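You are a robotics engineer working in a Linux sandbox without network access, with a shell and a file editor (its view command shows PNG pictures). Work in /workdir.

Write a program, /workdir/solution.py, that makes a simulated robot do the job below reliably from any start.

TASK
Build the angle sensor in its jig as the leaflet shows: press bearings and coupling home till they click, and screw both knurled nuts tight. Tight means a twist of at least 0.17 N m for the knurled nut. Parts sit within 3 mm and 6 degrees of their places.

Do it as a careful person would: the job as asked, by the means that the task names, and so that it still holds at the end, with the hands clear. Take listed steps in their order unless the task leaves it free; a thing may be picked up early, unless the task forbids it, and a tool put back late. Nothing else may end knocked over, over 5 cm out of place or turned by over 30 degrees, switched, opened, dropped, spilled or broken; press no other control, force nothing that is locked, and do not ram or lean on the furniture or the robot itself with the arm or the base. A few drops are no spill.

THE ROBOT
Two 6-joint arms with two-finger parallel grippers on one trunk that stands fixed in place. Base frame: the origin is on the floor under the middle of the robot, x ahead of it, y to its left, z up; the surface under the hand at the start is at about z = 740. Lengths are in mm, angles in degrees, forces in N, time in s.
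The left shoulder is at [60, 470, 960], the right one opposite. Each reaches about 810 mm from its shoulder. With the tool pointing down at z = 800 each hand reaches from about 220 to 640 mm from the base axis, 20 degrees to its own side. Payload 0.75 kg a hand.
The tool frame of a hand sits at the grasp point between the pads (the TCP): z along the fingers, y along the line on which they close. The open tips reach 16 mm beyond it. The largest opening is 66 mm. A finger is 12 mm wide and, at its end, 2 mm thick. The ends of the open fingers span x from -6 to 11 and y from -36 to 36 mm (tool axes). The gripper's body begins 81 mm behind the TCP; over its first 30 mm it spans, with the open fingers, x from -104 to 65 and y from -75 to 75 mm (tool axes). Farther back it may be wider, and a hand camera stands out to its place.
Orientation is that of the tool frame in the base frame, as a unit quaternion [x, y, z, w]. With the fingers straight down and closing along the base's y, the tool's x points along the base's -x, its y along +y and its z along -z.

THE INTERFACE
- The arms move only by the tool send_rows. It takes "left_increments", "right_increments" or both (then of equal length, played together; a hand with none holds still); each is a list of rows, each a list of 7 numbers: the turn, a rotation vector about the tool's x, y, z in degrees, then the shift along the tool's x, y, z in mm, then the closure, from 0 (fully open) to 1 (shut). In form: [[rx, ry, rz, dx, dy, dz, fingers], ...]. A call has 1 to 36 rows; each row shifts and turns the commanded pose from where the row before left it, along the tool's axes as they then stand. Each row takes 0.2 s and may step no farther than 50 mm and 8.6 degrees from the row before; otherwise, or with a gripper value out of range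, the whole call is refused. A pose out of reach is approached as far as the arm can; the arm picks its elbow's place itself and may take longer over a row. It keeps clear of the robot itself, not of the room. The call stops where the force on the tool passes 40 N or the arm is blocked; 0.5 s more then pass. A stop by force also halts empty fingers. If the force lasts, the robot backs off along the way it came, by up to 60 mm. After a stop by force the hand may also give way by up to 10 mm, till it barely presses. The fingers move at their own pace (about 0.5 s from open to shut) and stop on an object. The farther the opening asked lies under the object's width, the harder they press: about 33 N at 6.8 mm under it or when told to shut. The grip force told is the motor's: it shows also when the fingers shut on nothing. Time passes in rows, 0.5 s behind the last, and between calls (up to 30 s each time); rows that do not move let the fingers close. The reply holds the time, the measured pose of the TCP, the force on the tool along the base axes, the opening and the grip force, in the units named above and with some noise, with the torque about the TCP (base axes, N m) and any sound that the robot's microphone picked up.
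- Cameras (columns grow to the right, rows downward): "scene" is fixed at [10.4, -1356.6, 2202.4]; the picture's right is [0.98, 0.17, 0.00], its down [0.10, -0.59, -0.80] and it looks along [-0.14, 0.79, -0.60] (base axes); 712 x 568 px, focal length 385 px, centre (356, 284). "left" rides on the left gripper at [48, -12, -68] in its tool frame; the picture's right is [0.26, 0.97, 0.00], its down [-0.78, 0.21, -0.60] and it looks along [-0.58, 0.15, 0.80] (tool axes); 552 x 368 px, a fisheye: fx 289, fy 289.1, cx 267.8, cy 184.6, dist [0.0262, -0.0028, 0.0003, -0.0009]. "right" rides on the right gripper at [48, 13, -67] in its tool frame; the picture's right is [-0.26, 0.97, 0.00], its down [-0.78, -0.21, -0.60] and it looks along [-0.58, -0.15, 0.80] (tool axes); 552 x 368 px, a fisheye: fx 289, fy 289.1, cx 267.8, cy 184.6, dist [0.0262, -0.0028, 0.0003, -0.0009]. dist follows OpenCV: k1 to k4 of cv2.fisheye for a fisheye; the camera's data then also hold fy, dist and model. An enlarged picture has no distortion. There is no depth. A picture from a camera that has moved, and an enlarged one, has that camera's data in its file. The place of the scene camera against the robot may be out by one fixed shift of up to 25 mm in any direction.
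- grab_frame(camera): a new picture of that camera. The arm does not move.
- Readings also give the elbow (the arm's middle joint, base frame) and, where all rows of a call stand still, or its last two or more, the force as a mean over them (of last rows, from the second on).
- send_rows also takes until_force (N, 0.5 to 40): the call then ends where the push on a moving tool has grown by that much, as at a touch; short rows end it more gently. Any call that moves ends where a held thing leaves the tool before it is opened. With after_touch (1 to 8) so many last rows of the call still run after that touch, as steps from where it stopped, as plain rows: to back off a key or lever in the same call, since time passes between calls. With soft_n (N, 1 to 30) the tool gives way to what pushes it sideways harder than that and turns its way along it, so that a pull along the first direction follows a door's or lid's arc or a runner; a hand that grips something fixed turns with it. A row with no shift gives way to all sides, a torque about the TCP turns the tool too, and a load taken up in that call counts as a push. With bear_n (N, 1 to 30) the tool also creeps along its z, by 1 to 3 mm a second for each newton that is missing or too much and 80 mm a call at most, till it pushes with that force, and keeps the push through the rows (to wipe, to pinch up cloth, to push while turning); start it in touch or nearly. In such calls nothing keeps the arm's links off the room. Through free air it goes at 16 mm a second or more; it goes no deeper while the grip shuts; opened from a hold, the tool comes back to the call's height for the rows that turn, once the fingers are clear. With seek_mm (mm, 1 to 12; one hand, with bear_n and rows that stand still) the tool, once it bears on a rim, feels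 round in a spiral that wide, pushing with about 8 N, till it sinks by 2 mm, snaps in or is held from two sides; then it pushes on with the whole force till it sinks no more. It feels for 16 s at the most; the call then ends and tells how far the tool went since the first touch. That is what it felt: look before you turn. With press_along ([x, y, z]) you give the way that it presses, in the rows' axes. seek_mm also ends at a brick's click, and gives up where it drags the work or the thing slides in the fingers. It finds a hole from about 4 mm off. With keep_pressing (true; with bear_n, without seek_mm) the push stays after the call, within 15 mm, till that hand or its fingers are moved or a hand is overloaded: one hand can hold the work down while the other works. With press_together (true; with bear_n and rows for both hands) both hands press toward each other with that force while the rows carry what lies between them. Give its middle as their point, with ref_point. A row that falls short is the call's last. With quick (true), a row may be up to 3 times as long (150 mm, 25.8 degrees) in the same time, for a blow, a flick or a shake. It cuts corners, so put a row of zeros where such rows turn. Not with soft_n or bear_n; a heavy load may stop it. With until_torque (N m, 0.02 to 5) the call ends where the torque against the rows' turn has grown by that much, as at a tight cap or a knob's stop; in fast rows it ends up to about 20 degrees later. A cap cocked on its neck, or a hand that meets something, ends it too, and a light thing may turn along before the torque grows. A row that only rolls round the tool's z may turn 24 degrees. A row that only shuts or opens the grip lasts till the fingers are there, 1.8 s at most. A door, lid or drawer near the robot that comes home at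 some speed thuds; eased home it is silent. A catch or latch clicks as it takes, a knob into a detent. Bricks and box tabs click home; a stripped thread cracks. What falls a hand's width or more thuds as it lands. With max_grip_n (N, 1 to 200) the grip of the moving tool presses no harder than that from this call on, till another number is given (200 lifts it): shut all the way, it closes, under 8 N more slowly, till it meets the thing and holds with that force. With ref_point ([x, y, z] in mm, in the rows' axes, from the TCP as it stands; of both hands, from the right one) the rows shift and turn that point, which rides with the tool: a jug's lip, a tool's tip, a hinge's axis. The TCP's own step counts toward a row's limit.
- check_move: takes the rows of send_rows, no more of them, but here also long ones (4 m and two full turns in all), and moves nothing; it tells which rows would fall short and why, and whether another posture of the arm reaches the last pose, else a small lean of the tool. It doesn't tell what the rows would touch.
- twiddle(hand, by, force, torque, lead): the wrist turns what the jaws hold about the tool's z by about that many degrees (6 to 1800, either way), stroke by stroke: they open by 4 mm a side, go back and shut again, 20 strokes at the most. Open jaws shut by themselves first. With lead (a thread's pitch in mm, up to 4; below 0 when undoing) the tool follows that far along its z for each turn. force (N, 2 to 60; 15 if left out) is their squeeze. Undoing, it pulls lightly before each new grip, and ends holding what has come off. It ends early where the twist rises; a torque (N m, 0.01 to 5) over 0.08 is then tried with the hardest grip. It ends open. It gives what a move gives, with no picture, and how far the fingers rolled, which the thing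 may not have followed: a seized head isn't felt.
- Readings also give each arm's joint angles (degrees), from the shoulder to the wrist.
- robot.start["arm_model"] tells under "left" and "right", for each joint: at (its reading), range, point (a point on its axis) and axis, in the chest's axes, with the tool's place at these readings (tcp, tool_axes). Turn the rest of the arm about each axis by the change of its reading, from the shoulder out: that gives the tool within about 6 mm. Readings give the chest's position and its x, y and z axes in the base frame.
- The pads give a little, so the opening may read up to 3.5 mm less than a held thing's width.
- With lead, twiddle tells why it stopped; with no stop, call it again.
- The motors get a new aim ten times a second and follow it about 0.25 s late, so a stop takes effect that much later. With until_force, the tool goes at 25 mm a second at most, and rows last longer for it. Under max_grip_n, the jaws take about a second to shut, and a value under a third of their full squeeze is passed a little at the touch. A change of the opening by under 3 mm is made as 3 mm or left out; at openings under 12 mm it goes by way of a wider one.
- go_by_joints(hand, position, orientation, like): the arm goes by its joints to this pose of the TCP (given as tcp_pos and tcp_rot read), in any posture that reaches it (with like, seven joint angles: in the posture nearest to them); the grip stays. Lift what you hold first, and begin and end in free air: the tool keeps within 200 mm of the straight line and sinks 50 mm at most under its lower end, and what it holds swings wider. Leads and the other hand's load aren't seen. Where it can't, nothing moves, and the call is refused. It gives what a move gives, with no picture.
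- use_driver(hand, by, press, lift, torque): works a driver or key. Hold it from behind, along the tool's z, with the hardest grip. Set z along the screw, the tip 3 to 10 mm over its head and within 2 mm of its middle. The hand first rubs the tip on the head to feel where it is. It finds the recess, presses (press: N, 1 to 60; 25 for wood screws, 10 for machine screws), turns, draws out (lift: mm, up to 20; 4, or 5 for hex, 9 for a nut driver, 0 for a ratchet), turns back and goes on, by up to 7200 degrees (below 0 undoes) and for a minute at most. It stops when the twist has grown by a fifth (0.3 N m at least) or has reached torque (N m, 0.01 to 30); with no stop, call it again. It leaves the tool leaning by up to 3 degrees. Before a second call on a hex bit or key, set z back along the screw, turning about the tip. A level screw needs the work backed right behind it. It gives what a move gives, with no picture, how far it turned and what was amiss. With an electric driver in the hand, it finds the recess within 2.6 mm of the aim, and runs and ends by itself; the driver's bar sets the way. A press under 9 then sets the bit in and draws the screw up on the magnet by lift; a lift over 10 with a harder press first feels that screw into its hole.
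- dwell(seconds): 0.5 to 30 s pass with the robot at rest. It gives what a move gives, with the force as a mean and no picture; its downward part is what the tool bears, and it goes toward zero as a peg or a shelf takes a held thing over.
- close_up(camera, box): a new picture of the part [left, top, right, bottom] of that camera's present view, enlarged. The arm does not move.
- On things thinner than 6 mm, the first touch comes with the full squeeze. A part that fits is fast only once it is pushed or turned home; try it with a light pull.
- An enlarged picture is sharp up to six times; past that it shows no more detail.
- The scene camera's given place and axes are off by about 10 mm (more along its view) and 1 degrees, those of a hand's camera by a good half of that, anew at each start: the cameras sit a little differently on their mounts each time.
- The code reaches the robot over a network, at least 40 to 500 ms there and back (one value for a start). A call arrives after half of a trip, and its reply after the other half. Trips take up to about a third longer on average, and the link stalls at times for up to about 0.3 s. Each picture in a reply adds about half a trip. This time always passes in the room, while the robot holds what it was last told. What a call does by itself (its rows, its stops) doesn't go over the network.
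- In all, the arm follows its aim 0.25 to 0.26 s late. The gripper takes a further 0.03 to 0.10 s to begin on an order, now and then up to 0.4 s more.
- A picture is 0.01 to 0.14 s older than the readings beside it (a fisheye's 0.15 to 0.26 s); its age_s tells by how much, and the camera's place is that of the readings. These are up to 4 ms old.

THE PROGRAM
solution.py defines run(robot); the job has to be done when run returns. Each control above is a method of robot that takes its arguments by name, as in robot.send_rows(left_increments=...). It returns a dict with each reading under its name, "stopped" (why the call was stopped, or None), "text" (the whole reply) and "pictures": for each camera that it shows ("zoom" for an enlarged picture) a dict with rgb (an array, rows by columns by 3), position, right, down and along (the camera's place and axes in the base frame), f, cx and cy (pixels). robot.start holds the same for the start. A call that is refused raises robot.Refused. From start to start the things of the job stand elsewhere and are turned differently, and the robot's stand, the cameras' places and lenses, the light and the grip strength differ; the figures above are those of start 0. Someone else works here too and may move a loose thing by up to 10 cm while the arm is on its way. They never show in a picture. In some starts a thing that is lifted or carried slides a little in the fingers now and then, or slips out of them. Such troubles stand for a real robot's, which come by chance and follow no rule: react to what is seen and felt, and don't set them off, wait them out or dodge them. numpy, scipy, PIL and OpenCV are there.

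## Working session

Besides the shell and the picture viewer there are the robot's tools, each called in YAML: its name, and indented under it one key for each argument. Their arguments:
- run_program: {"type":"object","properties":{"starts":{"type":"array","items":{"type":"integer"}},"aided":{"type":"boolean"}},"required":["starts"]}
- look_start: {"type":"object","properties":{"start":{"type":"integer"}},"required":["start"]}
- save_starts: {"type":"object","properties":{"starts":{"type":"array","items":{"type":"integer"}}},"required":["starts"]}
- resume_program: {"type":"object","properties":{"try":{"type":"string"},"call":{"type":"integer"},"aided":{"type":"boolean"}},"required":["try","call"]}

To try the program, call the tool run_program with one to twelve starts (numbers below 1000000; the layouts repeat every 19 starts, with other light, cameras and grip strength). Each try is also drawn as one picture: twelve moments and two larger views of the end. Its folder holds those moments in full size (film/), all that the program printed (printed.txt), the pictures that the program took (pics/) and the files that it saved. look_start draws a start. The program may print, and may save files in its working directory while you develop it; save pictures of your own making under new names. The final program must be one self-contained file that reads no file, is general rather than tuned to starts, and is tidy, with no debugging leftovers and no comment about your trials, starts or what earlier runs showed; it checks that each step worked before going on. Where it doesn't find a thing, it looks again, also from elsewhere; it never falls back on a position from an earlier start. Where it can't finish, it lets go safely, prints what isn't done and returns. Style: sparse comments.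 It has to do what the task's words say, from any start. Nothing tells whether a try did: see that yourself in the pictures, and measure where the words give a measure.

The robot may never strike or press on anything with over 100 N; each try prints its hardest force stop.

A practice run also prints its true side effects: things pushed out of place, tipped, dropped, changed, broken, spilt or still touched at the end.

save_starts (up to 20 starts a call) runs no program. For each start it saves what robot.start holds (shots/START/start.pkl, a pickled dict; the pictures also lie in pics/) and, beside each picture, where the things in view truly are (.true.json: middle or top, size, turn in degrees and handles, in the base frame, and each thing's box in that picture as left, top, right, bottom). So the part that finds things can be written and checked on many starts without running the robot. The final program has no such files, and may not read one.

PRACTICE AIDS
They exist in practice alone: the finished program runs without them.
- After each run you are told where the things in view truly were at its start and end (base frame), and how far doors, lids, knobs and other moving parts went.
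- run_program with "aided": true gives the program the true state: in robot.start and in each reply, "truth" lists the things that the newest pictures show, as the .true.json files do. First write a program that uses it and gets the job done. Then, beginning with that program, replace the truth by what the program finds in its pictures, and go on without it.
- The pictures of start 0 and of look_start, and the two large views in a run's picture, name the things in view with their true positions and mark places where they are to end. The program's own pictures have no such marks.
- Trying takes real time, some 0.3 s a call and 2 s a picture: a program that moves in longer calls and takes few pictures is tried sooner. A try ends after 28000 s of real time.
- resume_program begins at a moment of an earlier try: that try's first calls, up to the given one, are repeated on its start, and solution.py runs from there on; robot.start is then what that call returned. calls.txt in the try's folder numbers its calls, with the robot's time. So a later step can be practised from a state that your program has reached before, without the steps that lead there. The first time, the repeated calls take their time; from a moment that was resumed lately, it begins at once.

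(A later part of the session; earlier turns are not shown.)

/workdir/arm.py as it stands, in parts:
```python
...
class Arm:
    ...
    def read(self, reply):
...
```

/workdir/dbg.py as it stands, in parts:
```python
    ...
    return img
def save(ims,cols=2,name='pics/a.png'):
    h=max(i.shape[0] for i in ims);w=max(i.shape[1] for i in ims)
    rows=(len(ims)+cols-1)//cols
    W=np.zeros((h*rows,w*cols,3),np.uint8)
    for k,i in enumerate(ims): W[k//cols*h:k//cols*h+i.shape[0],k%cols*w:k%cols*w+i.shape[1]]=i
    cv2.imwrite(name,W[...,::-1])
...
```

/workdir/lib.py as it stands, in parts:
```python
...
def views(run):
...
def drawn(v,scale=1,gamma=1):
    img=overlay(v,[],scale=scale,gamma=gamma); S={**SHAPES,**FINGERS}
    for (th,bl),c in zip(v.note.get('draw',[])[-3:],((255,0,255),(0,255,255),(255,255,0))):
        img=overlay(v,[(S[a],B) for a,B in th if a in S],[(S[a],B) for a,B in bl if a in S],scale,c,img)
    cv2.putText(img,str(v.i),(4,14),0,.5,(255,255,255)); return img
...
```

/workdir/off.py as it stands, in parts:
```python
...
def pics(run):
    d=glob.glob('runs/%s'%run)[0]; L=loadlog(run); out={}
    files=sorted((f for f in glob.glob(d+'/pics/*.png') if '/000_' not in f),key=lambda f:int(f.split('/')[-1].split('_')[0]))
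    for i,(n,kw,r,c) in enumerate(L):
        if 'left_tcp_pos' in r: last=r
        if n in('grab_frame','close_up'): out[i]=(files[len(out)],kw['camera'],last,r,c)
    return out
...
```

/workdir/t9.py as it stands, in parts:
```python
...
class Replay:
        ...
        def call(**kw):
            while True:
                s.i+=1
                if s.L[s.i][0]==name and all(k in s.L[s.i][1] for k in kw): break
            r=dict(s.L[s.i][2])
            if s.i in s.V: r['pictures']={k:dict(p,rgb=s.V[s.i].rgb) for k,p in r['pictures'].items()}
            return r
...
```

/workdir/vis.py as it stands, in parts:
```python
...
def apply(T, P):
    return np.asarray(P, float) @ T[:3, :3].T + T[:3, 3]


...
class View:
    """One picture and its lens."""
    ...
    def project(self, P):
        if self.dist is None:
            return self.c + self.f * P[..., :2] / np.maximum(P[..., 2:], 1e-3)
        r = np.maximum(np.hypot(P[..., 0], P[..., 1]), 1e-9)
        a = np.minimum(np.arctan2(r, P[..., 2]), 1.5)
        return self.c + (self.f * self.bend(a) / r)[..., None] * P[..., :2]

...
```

```bash
cd /workdir && grep -n 'leg \|TWIST\|arc\|nut z' runs/043_start22/out.txt | cut -c1-120 | tail -75
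```

```text
729:  leg 16 -100 z 50.66 [-0.01  0.02  0.07] 23.4
732:  nut z 50.323618829315286 50.31859535806325
733:  leg 17 -4 z 50.32 [ 0.12 -0.02  0.08] 23.4
734:  leg 17 -28 z 50.32 [0.23 0.2  0.11] 23.4
735:  leg 17 -52 z 50.32 [ 0.08 -0.21  0.05] 23.4
736:  leg 17 -76 z 50.32 [ 0.08 -0.08  0.08] 23.4
737:  leg 17 -100 z 50.32 [ 0.05 -0.14  0.22] 23.4
740:  nut z 50.31859535806325 50.1900037600069
743:  nut z 50.1900037600069 50.18913556830853
746:  nut z 50.18913556830853 50.14802939294259
747:  TWIST 0.22 0.01 [np.float64(0.16), np.float64(0.21)] 50.14802939294259
750:  nut z 50.14802939294259 50.05216125581546
751:  leg 18 -4 z 50.05 [0.12 0.02 0.42] 23.6
754:  nut z 50.05216125581546 50.05888561284519
757:  nut z 50.05888561284519 50.04269248405387
760:  nut z 50.04269248405387 50.109865271822514
761:  TWIST 0.42 0.03 [np.float64(0.06), np.float64(0.1)] 50.109865271822514
764:  nut z 50.109865271822514 50.06435968265214
765:  leg 19 -4 z 50.06 [0.19 0.05 0.39] 23.6
768:  nut z 50.06435968265214 50.03901283125742
771:  nut z 50.03901283125742 50.06481497851644
774:  nut z 50.06481497851644 50.096201895087916
775:  TWIST 0.39 0.03 [np.float64(0.12), np.float64(0.08)] 50.096201895087916
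778:  nut z 50.096201895087916 50.02662789835574
779:  leg 20 -4 z 50.03 [0.14 0.02 0.39] 23.6
782:  nut z 50.02662789835574 50.04895570050712
785:  nut z 50.04895570050712 50.035806201309015
788:  nut z 50.035806201309015 50.030133620125866
789:  TWIST 0.39 0.02 [np.float64(0.1), np.float64(0.11)] 50.030133620125866
792:  nut z 50.030133620125866 49.99097111822448
793:  leg 21 -4 z 49.99 [0.17 0.03 0.44] 23.6
796:  nut z 49.99097111822448 50.005752780119224
799:  nut z 50.005752780119224 50.02729795215396
802:  nut z 50.02729795215396 50.071022796118086
803:  TWIST 0.44 0.01 [np.float64(0.14), np.float64(0.09)] 50.071022796118086
827:arc 35 [-20 -15 -10  -5   0   5  10  15  20  25  30  35  40  45  50  55  60  65  70  75  80  85  90  95 100]
830:  nut z 55.6 55.81331000151124
833:  nut z 55.81331000151124 55.936677645155896
834:  leg 0 -20 z 55.94 [ 0.2  -0.08  0.12] 23.8
835:  leg 1 -20 z 55.60 [ 0.16 -0.14  0.09] 23.8
836:  leg 2 -20 z 55.27 [-0.02 -0.06  0.16] 23.6
839:  nut z 54.93667764515589 55.00874592363368
840:  leg 3 -20 z 55.01 [ 0.18 -0.17  0.15] 23.4
841:  leg 4 -20 z 54.68 [ 0.14 -0.17  0.1 ] 23.4
842:  leg 5 -20 z 54.34 [ 0.08 -0.1   0.12] 23.4
845:  nut z 54.008745923633676 53.98318102919268
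846:  leg 6 -20 z 53.98 [ 0.23 -0.16  0.12] 23.4
847:  leg 7 -20 z 53.65 [ 0.14 -0.06  0.13] 23.4
848:  leg 8 -20 z 53.32 [ 0.11 -0.13  0.09] 23.4
851:  nut z 52.98318102919267 52.9295760827888
852:  leg 9 -20 z 52.93 [ 0.08 -0.13  0.14] 23.4
853:  leg 10 -20 z 52.60 [ 0.15 -0.22  0.16] 23.4
854:  leg 11 -20 z 52.26 [ 0.16 -0.16  0.09] 23.4
857:  nut z 51.92957608278879 51.96929045602053
858:  leg 12 -20 z 51.97 [0.22 0.01 0.11] 23.4
859:  leg 13 -20 z 51.64 [ 0.1  -0.07  0.06] 23.4
860:  leg 14 -20 z 51.30 [ 0.17 -0.03  0.09] 23.4
863:  nut z 50.96929045602052 51.02260070428724
864:  leg 15 -20 z 51.02 [ 0.23 -0.07  0.11] 23.4
867:  nut z 50.68926737095391 50.632788833740506
868:  leg 16 76 z 50.63 [-0.02  0.3   0.12] 23.4
869:  leg 16 52 z 50.63 [0.03 0.19 0.07] 23.4
870:  leg 16 28 z 50.63 [0.19 0.05 0.05] 23.4
871:  leg 16 4 z 50.63 [ 0.24 -0.03  0.07] 23.4
872:  leg 16 -20 z 50.63 [0.11 0.01 0.15] 23.4
875:  nut z 50.29945550040717 50.35577374189654
876:  leg 17 76 z 50.36 [-0.04  0.18  0.08] 23.4
877:  leg 17 52 z 50.36 [-0.06  0.23  0.03] 23.4
878:  leg 17 28 z 50.36 [0.19 0.11 0.05] 23.4
879:  leg 17 4 z 50.36 [0.24 0.07 0.11] 23.4
880:  leg 17 -20 z 50.36 [ 0.11 -0.09  0.4 ] 23.4
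883:  nut z 50.35577374189654 50.28455577189084
886:  nut z 50.28455577189084 50.22433537221036
889:  nut z 50.22433537221036 50.15582334465296
890:  TWIST 0.4 0.0 [np.float64(0.34), np.float64(0.26)] 50.15582334465296
```

```bash
cd /workdir && awk '/SABOTAGE nut 10/{f=1} f' runs/043_start29/out.txt | grep  'option\|found\|sight' | cut -c1-170 | head -14; cat sh.py off.py lib.py | head -90
```

```text
  sight kit tray share 0.73 odd 1.8 [ 0.41  0.36 -0.08  0.06 -0.02  0.05] [0.12 0.17 0.22 0.09 0.08 0.07]
  sight plate share 0.00 odd 0.0 [0. 0. 0. 0. 0. 0.] [0.62 0.44 0.57 0.1  0.1  0.28]
found nut 0 False 726
  sight kit tray share 0.75 odd 1.7 [-0.5  -0.25  0.02 -0.08  0.06  0.02] [0.14 0.12 0.17 0.08 0.08 0.08]
  sight plate share 0.53 odd 0.0 [-0.01 -0.02 -0.02 -0.    0.01 -0.06] [0.48 0.36 0.39 0.09 0.1  0.27]
  option 3 share 0.58 like 0.93 False [ 413.86 -241.23  745.49] [-0.07 -0.09  0.99]
  option 5 share 0.33 like 0.00 False [ 380.23 -312.2   745.99] [-0.01 -0.    1.  ]
  option 12 share 0.44 like 0.00 False [ 382.6  -267.88  759.32] [ 0.99 -0.13  0.02]
  option 14 share 0.37 like 0.00 False [ 379.05 -305.01  758.6 ] [ 0.98 -0.19  0.02]
  option 17 share 0.46 like 0.00 False [ 380.92 -279.45  758.68] [ 0.99 -0.13  0.02]
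  option 20 share 0.54 like 0.96 False [ 412.79 -242.27  760.86] [ 0.07  0.04 -1.  ]
found nut 0.575958030264663 (array([ 413.86, -241.23,  745.49]), array([-0.07, -0.09,  0.99])) 729
  sight kit tray share 0.67 odd 1.1 [-0.06  0.37 -0.2   0.02 -0.01  0.03] [0.19 0.26 0.27 0.13 0.1  0.12]
  sight kit tray share 0.72 odd 0.3 [-0.07 -0.12  0.1  -0.01 -0.03 -0.07] [0.17 0.22 0.24 0.12 0.09 0.11]
from lib import *
import sys,os
run=sys.argv[1]; L,V=views(run); a=int(sys.argv[2]); b=int(sys.argv[3]); W=int(sys.argv[4]) if len(sys.argv)>4 else 480
ims=[drawn(v,W/v.w,.8) for v in V if a<=v.i<=b]; print([v.i for v in V]); save(ims,min(len(ims),max(1,1700//W)))
import sys,pickle,glob,os
src=''.join(open(f).read() for f in 'vis.py parts.py arm.py hand.py plan.py dev.py x.py task.py'.split())
exec(src)
import dbg
class R:
    base=0; log=[0]
    def note(s,**k): pass
def loadj(run,name): return restore(R(),run,name)
def loadlog(run): return pickle.load(open(glob.glob('runs/%s*'%run)[0]+'/log.pkl','rb'))
def pics(run):
    d=glob.glob('runs/%s'%run)[0]; L=loadlog(run); out={}
    files=sorted((f for f in glob.glob(d+'/pics/*.png') if '/000_' not in f),key=lambda f:int(f.split('/')[-1].split('_')[0]))
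    for i,(n,kw,r,c) in enumerate(L):
        if 'left_tcp_pos' in r: last=r
        if n in('grab_frame','close_up'): out[i]=(files[len(out)],kw['camera'],last,r,c)
    return out
def viewof(entry,j):
    f,side,last,r,c=entry; h=getattr(j,side); h.read(last)
    p=dict(r['pictures'][side if side in r['pictures'] else 'zoom']); p['rgb']=cv2.imread(f)[...,::-1].copy(); v=View(p); v.q=h.q
    return h,v
from dbg import *
for f in ('parts.py','arm.py','hand.py'): exec(open(f).read())
def loadlog(run):
    d=sorted(glob.glob(f'runs/{run:03d}_*' if isinstance(run,int) else f'runs/{run}*'))[0]
    return pickle.load(open(d+'/log.pkl','rb'))
def rtcp(r,h): return pose(r[h+'_tcp_pos'],Rot.from_quat(r[h+'_tcp_rot']).as_matrix())
def rq(r,h): return np.radians(r[h+'_joint angles'])[Chain.USED]
def commands(L,h):
    T=None
    for n,kw,r,_ in L:
        if n=='go_by_joints' and kw['hand']==h: T=pose(kw['position'],Rot.from_quat(kw['orientation']).as_matrix())
        elif n=='send_rows' and h+'_increments' in kw and T is not None:
            for row in kw[h+'_increments']: T=T@pose(row[3:6],rot(np.radians(row[:3])))
            yield T,r,kw
def views(run):
    d=sorted(glob.glob(f'runs/{run:03d}_*' if isinstance(run,int) else f'runs/{run}*'))[0]; L=pickle.load(open(d+'/log.pkl','rb')); out=[]; last=None
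    files=sorted((f for f in glob.glob(d+'/pics/*.png') if '/000_' not in f),key=lambda f:int(f.split('/')[-1].split('_')[0]))
    for i,(n,kw,r,c) in enumerate(L):
        if 'left_tcp_pos' in r: last=r
        if n in('grab_frame','close_up'):
            h=kw['camera']; v=load(files[len(out)]); v.i=i; v.hand=h; v.r=last; v.note=c
            if h!='scene': v.gap=last[h+'_grip_width']; v.tcp=rtcp(last,h); v.mount=inv(v.tcp)@v.read
            out.append(v)
    return L,out
def findmount(v):
    th=fingers(v.gap); T=inv(v.mount)
    sh=lattice(np.arange(-14,14.1,.8),np.arange(-14,14.1,.8),np.arange(-21,22,3))
    R=[fit([v],th,t,[8,8,8,.7,.7,.7],v.mount[:3,3],reach=10,prior=T) for t in search(v,th,T,np.tile(np.eye(3),(len(sh),1,1)),sh,count=150)]
    return max(R,key=lambda r:r[1])
def scan(v,th,C,mid,block,span=(170,130)):
    T=C@pose(mid); g=lattice(np.arange(-span[0],span[0]+1,7),np.arange(-span[1],span[1]+1,7),np.arange(-180,180,5))
    R=Rot.from_euler('z',g[:,2:],degrees=True).as_matrix(); turns=T[:3,:3]@R@T[:3,:3].T
    shifts=apply(T,np.c_[g[:,:2],0*g[:,0]])-turns@T[:3,3]
    c=search(v.halved(),th,T,turns,shifts,keep=8,count=200)
    R=[fit([v],th,t,[10,10,10,3,3,5],np.zeros(3),block,reach=10) for t in c]
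    return sorted(R,key=lambda r:-r[1])

def drawn(v,scale=1,gamma=1):
    img=overlay(v,[],scale=scale,gamma=gamma); S={**SHAPES,**FINGERS}
    for (th,bl),c in zip(v.note.get('draw',[])[-3:],((255,0,255),(0,255,255),(255,255,0))):
        img=overlay(v,[(S[a],B) for a,B in th if a in S],[(S[a],B) for a,B in bl if a in S],scale,c,img)
    cv2.putText(img,str(v.i),(4,14),0,.5,(255,255,255)); return img
class Fake:
    def __init__(s,k=0): s.start=pickle.load(open(f'shots/{k}/start.pkl','rb'))
    def note(s,**k): pass
```

```bash
cd /workdir && awk '/SABOTAGE nut 10/{f=1} f' runs/043_start26/out.txt | grep -v 'sight\|see share\|option' | cut -c1-220 | head -40
```

```text
SABOTAGE nut 10 [ 502.77 -207.27  885.  ]
Once more, since sabotage
TROUBLE [('nut', 'missing')] 1546.7 [ 511.09 -168.23  885.28] 0.0 [('knurled nut', [449.0, -216.0, 753.0], 180, 171.0), ('knurled nut', [540.0, 64.0, 817.0], 0, 1.0)]
CHECKPOINT t918 call 918
found nut 0 False 921
found nut 0.56399060163739 (array([ 456.79, -210.47,  745.34]), array([-0.08, -0.  ,  1.  ])) 924
plan nut 12.32 [ 456.79 -210.47  745.34] [ 0.7   0.   -0.71]
  down t 1576.5 miss [0.56 0.36 0.71 0.39 0.13 0.06] F [-2.  -2.3  1.8] gap 39.8 0.0  []
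  shut t 1577.9 miss [ 0.51 -0.09  0.47 -0.02 -0.02  0.15] F [1.99 1.65 0.75] gap 23.5 33.2  []
  load share 0.39 [ 5.85  0.37 10.61  1.81 10.85 -0.2 ] [1.18 0.47 0.32 1.31 1.94 3.  ]
  seat merit 9.17
  load share 0.47 [  3.7   -0.55 -17.01  -1.62   6.95  -0.19] [1.14 0.53 0.13 1.03 0.76 2.95]
  load share 0.52 [ -8.12  -0.21   5.42  -0.68 -21.25  -0.07] [0.81 0.57 0.42 1.05 0.79 2.82]
  hover [-0.21 -0.2  64.62] 1594.8
  lower to 55.6 extra 0.0 [-0.97 -0.05 53.98] F [-0.1  0.1  1.2]
INSPECT nut 0.35 [ 0.04  0.32  0.31  0.02 -0.27  0.  ] [([541.0, -64.0, 817.0], 180)]
CHECKPOINT nut0 call 949
arc 40 [-20 -15 -10  -5   0   5  10  15  20  25  30  35  40  45  50  55  60  65  70  75  80  85  90  95 100]
  nut z 55.6 56.1081944186617
  nut z 56.1081944186617 56.23287952229896
  leg 0 -20 z 56.23 [ 0.03 -0.06  0.1 ] 12.9
  leg 1 -20 z 55.90 [ 0.05 -0.08  0.11] 12.6
  leg 2 -20 z 55.57 [ 0.09 -0.06  0.07] 12.9
  nut z 55.23287952229895 55.97810659992126
  leg 3 -20 z 55.98 [ 0.06 -0.05  0.09] 0.0
  leg 4 -20 z 55.64 [ 0.02 -0.11  0.08] 13.7
  leg 5 -20 z 55.31 [ 0.08 -0.06  0.08] 23.0
  nut z 54.978106599921254 55.97209251980962
  leg 6 -20 z 55.97 [ 0.07 -0.11  0.09] 12.9
  leg 7 -20 z 55.64 [ 0.03 -0.03  0.07] 12.9
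  leg 8 -20 z 55.31 [ 0.01 -0.07  0.06] 0.0
  nut z 54.972092519809614 55.80523310260867
  leg 9 -20 z 55.81 [ 0.07 -0.07  0.05] 0.0
  leg 10 -20 z 55.47 [ 0.08 -0.07  0.09] 12.9
  leg 11 -20 z 55.14 [ 0.07 -0.05  0.09] 12.9
  nut z 54.80523310260866 55.86831115159771
  leg 12 -20 z 55.87 [ 0.05 -0.08  0.09] 0.0
Once more, since stopped in row 2 (right hand): the force on the tool passed its limit at 40 N (the readings are from after the stop); the commanded pose is now the measured one
TROUBLE [] 1754.7 [527.94 -75.42 877.06] 12.9 []
CHECKPOINT t995 call 995
```

```bash
cd /workdir && cat > crop.py <<'E'
exec(open('off.py').read())
# crop.py run call... : enlarged crops round the last drawn thing (or given pixel)
ims=[]
for a in sys.argv[1:]:
    run,call,*rest=a.split(':'); P=pics(run); f,side,last,r,c=P[int(call)]
    p=dict(r['pictures'][side]); p['rgb']=cv2.imread(f)[...,::-1].copy(); v=View(p)
    if len(rest)>=2: uv=np.array(rest[:2],float)
    else: uv=v.project(apply(c['draw'][int(rest[0]) if rest else -1][0][0][1],(0,0,7)))
    R=int(rest[2]) if len(rest)>2 else 60
    im=cv2.getRectSubPix(p['rgb'],(2*R,2*R),tuple(map(float,uv))); im=(255*(im/255.)**.7).astype(np.uint8)
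    im=cv2.resize(im,(400,400),interpolation=cv2.INTER_CUBIC); cv2.putText(im,a[4:],(4,14),0,.5,(255,255,0)); ims.append(im)
while len(ims)%4 and len(ims)>4: ims.append(0*ims[0])
cv2.imwrite('pics/a.png',np.vstack([np.hstack(ims[i:i+4]) for i in range(0,len(ims),4)])[...,::-1])
E
python3 - <<'E'
exec(open('/workdir/off.py').read())
for run,a,b in (('043_start29',720,760),('043_start26',915,950),('043_start19',380,700)):
    P=pics(run); print([k for k in P if a<=k<=b][:40])
E
```

```text
[720, 726, 729, 732, 735, 740, 744, 747, 758]
[915, 921, 924, 927, 930, 935, 938, 941, 949]
[383, 386, 389, 396, 400, 403, 406, 411, 417, 421, 424, 429, 433, 436, 445, 448, 451, 456, 459, 462, 472, 483, 487, 490, 495, 498, 501, 508, 518, 523, 532, 536, 539, 542, 545, 550, 553, 556, 562, 566]
```

```bash
cd /workdir && python3 crop.py 043_start29:729 043_start29:732 043_start29:735 043_start29:740 043_start26:927 043_start26:930 043_start26:935 043_start26:949:-2; grep -n "MOUNT nut" runs/043_start29/out.txt
```

```text
1030:== MOUNT nut None 997.2 573
1170:== MOUNT nut None 1330.7 708
```

View /workdir/pics/a.png

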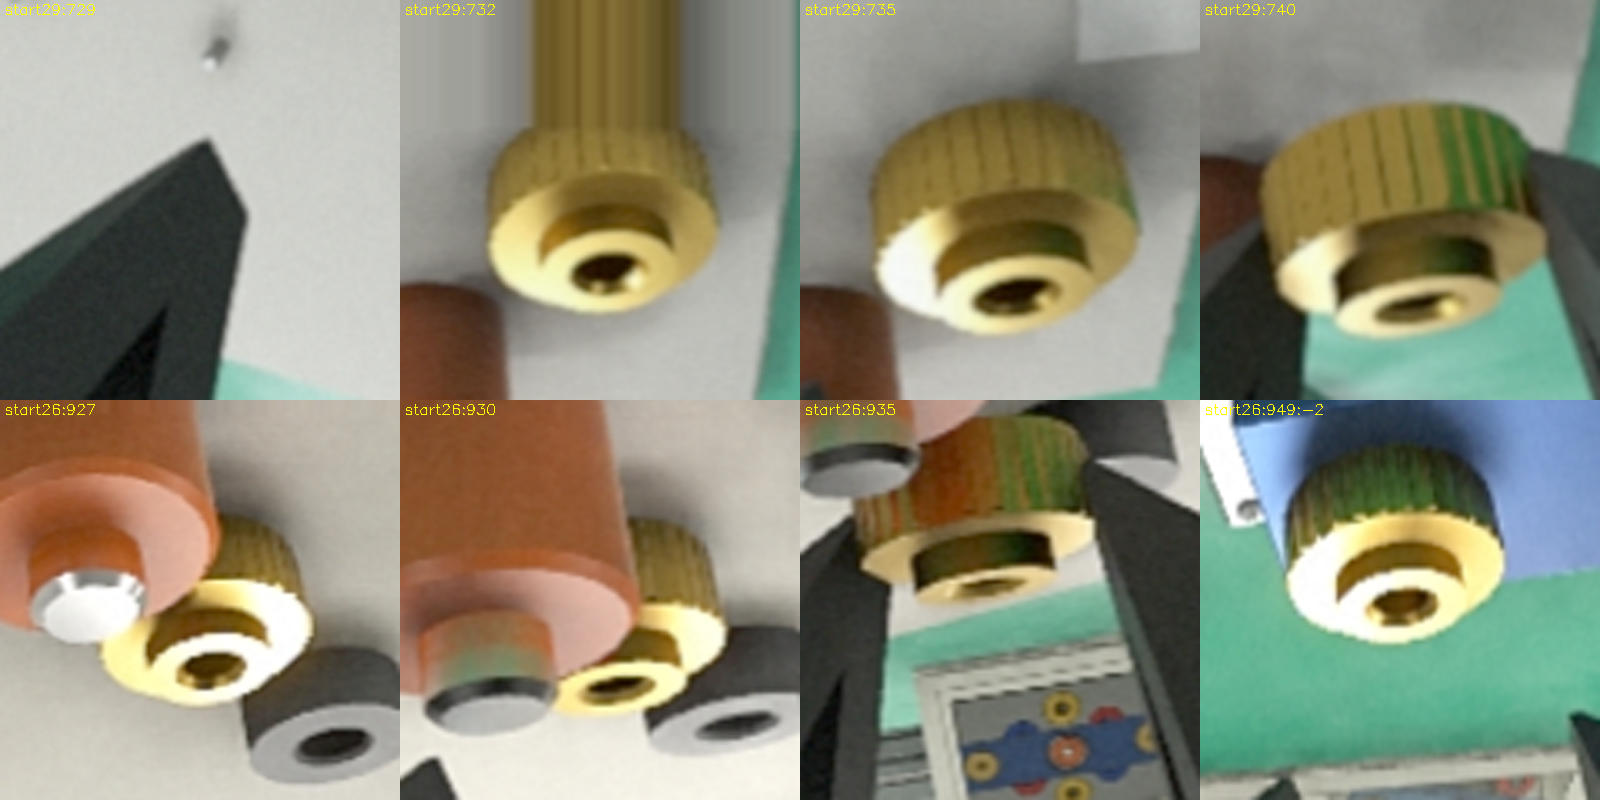

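```bash
cd /workdir && awk '/MOUNT collar/{f=1} f' runs/043_start28/out.txt | cut -c1-190 | head -75
```

```text
== MOUNT collar None 487.9 298
plan collar 11.61 [ 545.28 -284.38  747.2 ] [ 0.15  0.55 -0.82]
  sight kit tray share 0.67 odd 2.7 [-0.66  0.06 -0.19 -0.06  0.07  0.17] [0.19 0.12 0.12 0.1  0.07 0.12]
  see share 0.63 [-0.13 -0.22 -0.02 -0.    0.   -0.  ] [0.17 0.21 0.2  0.1  0.1  2.  ]
  sight kit tray share 0.67 odd 2.2 [-0.37 -0.14  0.04 -0.   -0.04  0.02] [0.1  0.09 0.08 0.08 0.07 0.06]
  see share 0.66 [ 0.13  0.14 -0.02  0.    0.   -0.  ] [0.19 0.27 0.19 0.1  0.1  2.  ]
  down t 499.6 miss [ 0.98  0.18  0.71  0.06 -0.1   0.14] F [-5.  -1.4  2.7] gap 32.9 0.0  []
  shut t 501.1 miss [ 1.19  0.05  1.09 -0.03 -0.16  0.11] F [-1.69 -0.22 -0.1 ] gap 16.8 33.3  []
  load share 0.68 [ 0.16  0.38  0.26  0.33  0.18 -0.  ] [0.4  0.59 0.4  0.93 0.98 2.  ]
  seat merit 8.10
  load share 0.67 [ 0.03 -0.06  0.02 -0.09 -0.27 -0.  ] [0.4  0.6  0.4  0.96 1.04 2.  ]
  sight plate share 0.60 odd 1.2 [ 0.05 -0.16  0.1   0.    0.13 -0.09] [0.18 0.13 0.21 0.09 0.11 0.12]
  load share 0.67 [-0.05 -0.08  0.03 -0.1   0.09  0.  ] [0.4  0.6  0.4  0.95 1.03 2.  ]
  sight plate share 0.59 odd 0.5 [ 0.01 -0.03 -0.11 -0.01 -0.06 -0.03] [0.12 0.09 0.13 0.08 0.1  0.09]
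  hover [-0.14  0.29 77.35] 516.3
  lower to 68.0 extra 0.0 [ 0.48  0.04 69.04] F [1.1 1.1 1.4]
  lower to 31.0 extra 0.0 [ 0.21 -0.32 31.96] F [1.4 1.5 0.3]
  sight plate share 0.60 odd 0.5 [-0.02  0.17  0.1  -0.   -0.01  0.03] [0.1  0.08 0.11 0.07 0.09 0.1 ]
  see share 0.69 [ 0.23 -0.14  0.08  0.72 -0.18 -0.  ] [0.47 0.64 0.75 1.76 1.61 2.  ]
  see share 0.24 [ 0.25 -0.09 -0.36  0.42  0.54 -0.  ] [0.47 0.67 0.9  2.15 1.96 2.  ]
  see share 0.30 [ 0.51  0.17  1.11 -0.29  0.82  0.  ] [0.43 0.62 0.88 2.57 2.42 2.  ]
  see share 0.28 [-0.06 -0.72 -1.34  0.72  0.21 -0.  ] [0.43 0.61 0.92 2.37 2.36 2.  ]
  see share 0.10 [-0.15 -0.77 -1.36  0.31 -0.35 -0.  ] [0.61 0.72 0.98 2.6  2.74 2.  ]
  see share 0.07 [ 0.54 -0.27  0.27 -0.17  1.11  0.  ] [0.72 0.79 0.97 2.55 2.45 2.  ]
  see share 0.04 [-0.45  0.17 -0.4   0.06 -1.88 -0.01] [0.67 0.81 0.97 2.94 2.41 2.  ]
  see share 0.05 [-0.36  0.38  0.3  -0.45 -0.49  0.  ] [0.72 0.77 0.93 2.88 2.56 2.  ]
  see share 0.09 [ 0.58 -0.49 -1.46 -1.28  0.42 -0.02] [0.53 0.74 0.69 2.13 2.48 2.  ]
  see share 0.04 [ 0.59  0.1   0.96  0.12  0.8  -0.  ] [0.64 0.91 0.78 2.62 2.75 2.  ]
  see share 0.04 [ 0.03 -0.14 -0.53  1.02 -0.18 -0.  ] [0.66 0.91 0.78 2.37 2.68 2.  ]
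INSPECT collar 0.77 [ 0.23 -0.14  0.08  0.72 -0.18 -0.  ] [([541.0, -1.0, 796.0], 0)]
CHECKPOINT s9 call 323
== MOUNT pillar None 526.0 323
plan pillar 6.86 [ 631.52 -375.15  747.67] [ 0.41  0.58 -0.71]
plan pillar 6.85 [ 622.06 -320.97  747.41] [ 0.61 -0.36 -0.7 ]
  sight kit tray share 0.63 odd 1.5 [-0.4   0.21  0.13  0.11  0.03  0.19] [0.15 0.17 0.13 0.08 0.08 0.09]
  see share 0.57 [-0.08 -0.12 -0.   -0.   -0.    0.01] [0.26 0.24 0.19 0.1  0.1  2.  ]
  sight kit tray share 0.65 odd 0.9 [-0.06  0.07 -0.19  0.02 -0.01  0.07] [0.13 0.12 0.11 0.08 0.07 0.08]
  see share 0.65 [ 0.15  0.29 -0.07  0.01 -0.    0.01] [0.37 0.31 0.17 0.1  0.1  2.  ]
  down t 538.9 miss [ 0.99 -0.42  0.72 -0.12 -0.13  0.18] F [-3.8  0.   2.4] gap 30.6 0.1  []
  shut t 540.4 miss [ 0.87  0.1   1.24 -0.08 -0.17  0.46] F [-1.23  0.06 -0.18] gap 15.0 33.2  []
  load share 0.61 [-0.28  0.67  1.12  1.25  0.33 -0.  ] [0.45 0.36 0.2  0.56 0.63 2.  ]
  seat merit 3.86
  load share 0.69 [-0.22 -0.34  0.1  -0.32 -0.31  0.  ] [0.41 0.33 0.19 0.52 0.59 2.  ]
  sight plate share 0.40 odd 0.1 [ 0.06  0.08 -0.1  -0.   -0.03  0.03] [0.38 0.25 0.32 0.16 0.15 0.2 ]
  load share 0.68 [ 0.02 -0.03 -0.01 -0.07 -0.05 -0.  ] [0.41 0.33 0.2  0.52 0.6  2.  ]
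  sight plate share 0.40 odd 0.1 [ 0.18 -0.51 -0.02 -0.03  0.    0.21] [0.41 0.24 0.36 0.17 0.16 0.37]
  load share 0.68 [ 0.04  0.01 -0.03 -0.03  0.07 -0.  ] [0.41 0.33 0.2  0.52 0.59 2.  ]
  sight plate share 0.42 odd 0.1 [ 0.2  -0.49 -0.03 -0.03 -0.01  0.09] [0.41 0.23 0.35 0.16 0.15 0.33]
  load share 0.62 [-0.01 -0.01 -0.01  0.04  0.06 -0.  ] [0.47 0.39 0.23 0.6  0.68 2.  ]
  sight plate share 0.50 odd 2.4 [-0.01  0.37  0.2  -0.02 -0.01 -0.13] [0.27 0.13 0.25 0.12 0.13 0.19]
  hover [-0.29 -0.22 63.72] 561.2
  lower to 55.3 extra 0.0 [ 2.58  0.21 59.64] F [-1.1 -0.6  2.8]
  lower to 55.3 extra 2.0 [ 3.24  1.93 59.2 ] F [2.9 2.  8.8]
  lower to 55.3 extra 4.0 [ 3.6   2.44 59.23] F [5.1 3.8 8.8]
  load share 0.65 [-0.06 -0.48  0.19 -0.52 -0.23  0.  ] [0.43 0.35 0.21 0.55 0.62 2.  ]
  sight plate share 0.52 odd 0.7 [-0.07  0.3   0.03  0.02  0.01  0.03] [0.25 0.14 0.22 0.11 0.11 0.19]
  hover [ 0.22 -0.43 63.36] 569.9
  lower to 55.3 extra 0.0 [ 0.77  0.47 58.5 ] F [-2.  -1.4  3.7]
  lower to 55.3 extra 2.0 [ 2.44  2.15 58.06] F [1.2 2.5 8.3]
  lower to 55.3 extra 4.0 [-0.16 -0.05 54.55] F [ 3.8  3.7 -1.1]
  lower to 0.0 extra 0.0 [ 3.31  7.67 31.26] F [-19.3 -19.9  19.6]
  load share 0.62 [-1.71 -1.76  1.14 -1.31  1.32  0.01] [0.43 0.35 0.18 0.58 0.67 2.  ]
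  sight plate share 0.63 odd 5.2 [-0.55 -0.29  0.23 -0.13  0.08  0.2 ] [0.18 0.08 0.12 0.09 0.1  0.15]
  hover [ 0.13 -0.13 35.99] 583.6
  lower to 27.3 extra 0.0 [ 0.78  0.37 29.54] F [1.3 1.6 1.9]
  lower to 27.3 extra 2.0 [-0.27 -0.63 26.03] F [-0.8 -1.4  1. ]
  lower to 0.0 extra 0.0 [ 0.01 -0.66  0.5 ] F [-3.3 -5.   1.9]
  sight plate share 0.61 odd 0.2 [ 0.11  0.04  0.02 -0.03  0.01  0.11] [0.2  0.11 0.15 0.09 0.1  0.17]
  see share 0.55 [ 0.1  -0.14 -0.09  0.26  0.27  0.  ] [0.9  0.89 0.87 1.28 1.49 2.  ]
  see share 0.14 [-0.12 -0.15 -0.55  1.26 -0.53 -0.01] [0.92 0.9  1.17 1.53 1.63 2.  ]
  see share 0.20 [-0.    0.12  0.47  0.54  1.36  0.  ] [0.87 0.83 1.14 1.38 1.68 2.  ]
  see share 0.13 [ 0.01 -0.04  0.06  0.66  0.66  0.  ] [0.87 0.83 1.2  1.49 1.7  2.  ]
  see share 0.10 [-0.01 -0.41 -1.02  1.97 -2.22 -0.03] [0.88 0.81 1.2  1.49 1.64 2.  ]
  see share 0.08 [ 0.21 -0.09  0.61  0.09  1.1   0.  ] [0.85 0.8  1.05 1.75 1.83 2.  ]
  see share 0.07 [ 0.11 -0.27 -0.14  0.6   0.19 -0.  ] [0.84 0.76 1.1  1.81 1.89 2.  ]
```

```bash
cd /workdir && awk '/CHECKPOINT s10/{f=1} f' runs/043_start28/out.txt | cut -c1-190 | head -45; tail -c 600 runs/043_start28/printed.txt
```

```text
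CHECKPOINT s10 call 371
== MOUNT pillar None 594.7 371
plan pillar 12.55 [ 622.19 -321.14  747.53] [ 0.32  0.38 -0.87]
  sight kit tray share 0.70 odd 2.3 [-0.29  0.31 -0.05  0.11 -0.06  0.17] [0.13 0.15 0.12 0.08 0.08 0.08]
  see share 0.52 [ 0.08 -0.1  -0.03 -0.01 -0.    0.  ] [0.22 0.19 0.2  0.1  0.1  2.  ]
  sight kit tray share 0.67 odd 1.2 [ 0.02 -0.07  0.27 -0.03 -0.01  0.01] [0.12 0.13 0.09 0.08 0.07 0.08]
  see share 0.57 [ 0.2   0.13 -0.05 -0.   -0.01  0.01] [0.26 0.19 0.19 0.1  0.1  2.  ]
  down t 606.3 miss [ 0.37 -0.08  0.55 -0.21 -0.16  0.54] F [0.9 0.1 1.6] gap 30.8 0.0  []
  shut t 607.7 miss [-0.23 -0.61  0.35 -0.31  0.07  0.52] F [-1.4   0.31  0.26] gap 14.7 33.4  []
  load share 0.53 [ 2.04  1.81 -4.71 -2.78  4.16 -0.05] [0.57 0.39 0.38 0.62 0.7  3.  ]
  seat merit 8.91
  load share 0.53 [-0.18 -0.1  -0.08 -0.33  0.39  0.01] [0.62 0.47 0.33 0.63 0.69 1.97]
  sight plate share 0.59 odd 0.8 [-0.36 -0.05 -0.22 -0.04  0.1   0.09] [0.1  0.25 0.22 0.12 0.11 0.11]
  load share 0.51 [-0.06  0.19 -0.06  0.37  0.27 -0.02] [0.62 0.47 0.33 0.63 0.7  1.97]
  sight plate share 0.60 odd 2.1 [ 0.37 -0.16 -0.03 -0.02 -0.05  0.01] [0.09 0.2  0.17 0.11 0.1  0.09]
  hover [-0.41 -0.25 64.36] 621.2
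  lower to 55.3 extra 0.0 [ 0.25 -1.04 54.34] F [-0.8 -1.2  4.3]
  lower to 0.0 extra 0.0 [ 2.49  6.54 10.89] F [5.1 6.6 4.5]
  load share 0.58 [-3.26 -3.46  1.88 -3.67  3.32 -0.05] [0.59 0.45 0.25 0.59 0.69 1.97]
  sight plate share 0.57 odd 18.7 [-1.08 -0.36  0.81  0.16 -0.11 -0.06] [0.08 0.16 0.13 0.1  0.09 0.1 ]
  hover [ 0.61  2.29 18.38] 636.7
  lower to 6.9 extra 0.0 [ 0.83  3.43 17.78] F [ 4.4 11.   3.8]
  load share 0.54 [-1.62 -1.43  0.65 -1.24  1.14 -0.01] [0.59 0.43 0.26 0.6  0.72 1.98]
  sight plate share 0.37 odd 22.5 [-0.36  0.72  0.92  0.21  0.1  -0.38] [0.1  0.18 0.16 0.11 0.1  0.13]
  load share 0.70 [-0.94 -0.59  1.72  1.99 -2.97  0.01] [0.5  0.35 0.23 0.5  0.63 1.99]
  sight plate share 0.35 odd 9.6 [-0.05  1.12  0.71  0.16  0.08 -0.87] [0.11 0.21 0.18 0.11 0.11 0.16]
  load share 0.70 [-0.18 -0.08  0.27  0.36 -0.5   0.  ] [0.45 0.3  0.26 0.45 0.58 2.  ]
  sight plate share 0.32 odd 2.2 [-0.52  2.94  0.24  0.11  0.    0.56] [0.11 0.24 0.19 0.12 0.11 0.16]
Once more, since the plate does not look as it should
TROUBLE [('pillar', 'held')] 645.1 [531.39 -71.25 829.25] 14.0 [('white pillar', [538.0, -67.0, 803.0], 3, -43.0)]
CHECKPOINT t410 call 410
  seat merit 8.86
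  load share 0.66 [ 2.28  1.06 -0.22  1.42 -3.32 -0.  ] [0.46 0.31 0.31 0.45 0.56 2.  ]
  sight plate share 0.11 odd 33.8 [-9.03 17.99  0.49  0.09 -0.03 -0.09] [0.24 0.48 0.31 0.13 0.13 0.27]
  load share 0.65 [ 0.07  0.07 -0.05  0.04  0.04 -0.  ] [0.46 0.31 0.31 0.45 0.56 2.  ]
  sight plate share 0.08 odd 27.0 [11.34 17.04  0.3   0.03 -0.07  1.88] [0.56 0.44 0.33 0.14 0.14 0.47]
  load share 0.65 [-0.    0.03 -0.02  0.01  0.04  0.  ] [0.46 0.31 0.31 0.46 0.56 2.  ]
  sight plate share 0.08 odd 0.6 [ 0.24  2.57  0.19  0.06  0.01 -0.44] [0.25 0.39 0.31 0.13 0.14 0.24]
Once more, since the plate does not look as it should
TROUBLE [('pillar', 'held')] 653.5 [532.97 -79.26 873.19] 14.0 [('white pillar', [539.0, -77.0, 847.0], 1, -43.0), ('white pillar', [617.0, 19.0, 786.0], 5, -142.0)]
CHECKPOINT t418 call 418
  seat merit 8.91
  load share 0.67 [-0.04  0.08 -0.    0.12  0.09  0.  ] [0.45 0.3  0.3  0.45 0.55 2.  ]
  sight plate share 0.13 odd 27.2 [-7.73 24.08  0.55  0.12 -0.01 -0.78] [0.23 0.4  0.32 0.14 0.14 0.25]
  load share 0.67 [-0.02  0.    0.01 -0.01 -0.    0.  ] [0.45 0.3  0.3  0.45 0.55 2.  ]
EXC Traceback (most recent call last):
  File "solution.py", line 858, in run
    try: main(R)
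         ~~~~^^^
  File "solution.py", line 1557, in run
    go(robot, j)
    ~~^^^^^^^^^^
  File "solution.py", line 889, in go
    action(*args); keep(robot, j, 's%d' % (i + 1))
    ~~~~~~^^^^^^^
  File "solution.py", line 1397, in mount
    part = self.persist(hand, self.attempt, kind, at, mouths, colour)
  File "solution.py", line 1366, in persist
    raise Lost('it went wrong too often')
<run_path>.Lost: it went wrong too often

calls 498 real 993 cpu 65
```

View /workdir/runs/043_start28/film.png

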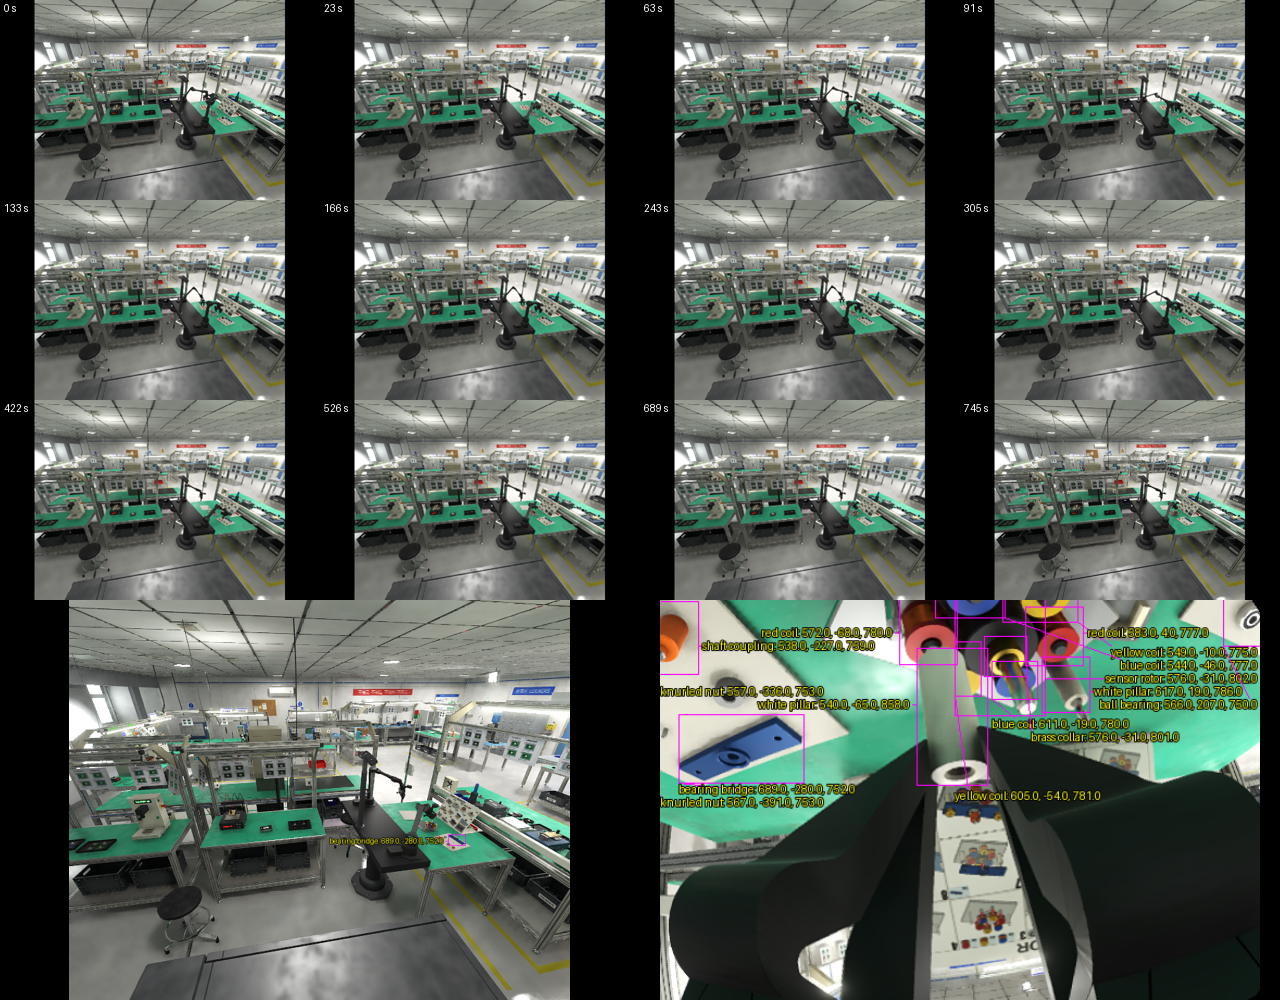

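```bash
cd /workdir && cat > cr2.py <<'E'
from lib import *
import sys
# cr2.py run a b x y r : crops with overlays
run=sys.argv[1]; L,V=views(run); a,b,x,y,r=map(int,sys.argv[2:7]); ims=[]; s=200/r
for v in V:
    if a<=v.i<=b:
        im=drawn(v,s,.8); X,Y=int(x*s),int(y*s); im=np.pad(im,((200,200),(200,200),(0,0)))[Y:Y+400,X:X+400].copy(); cv2.putText(im,str(v.i),(4,14),0,.5,(255,255,0)); ims.append(im)
save(ims[:12],min(4,len(ims)))
E
python3 cr2.py 043_start28 378 412 265 130 110
```

```text
(no output)
```

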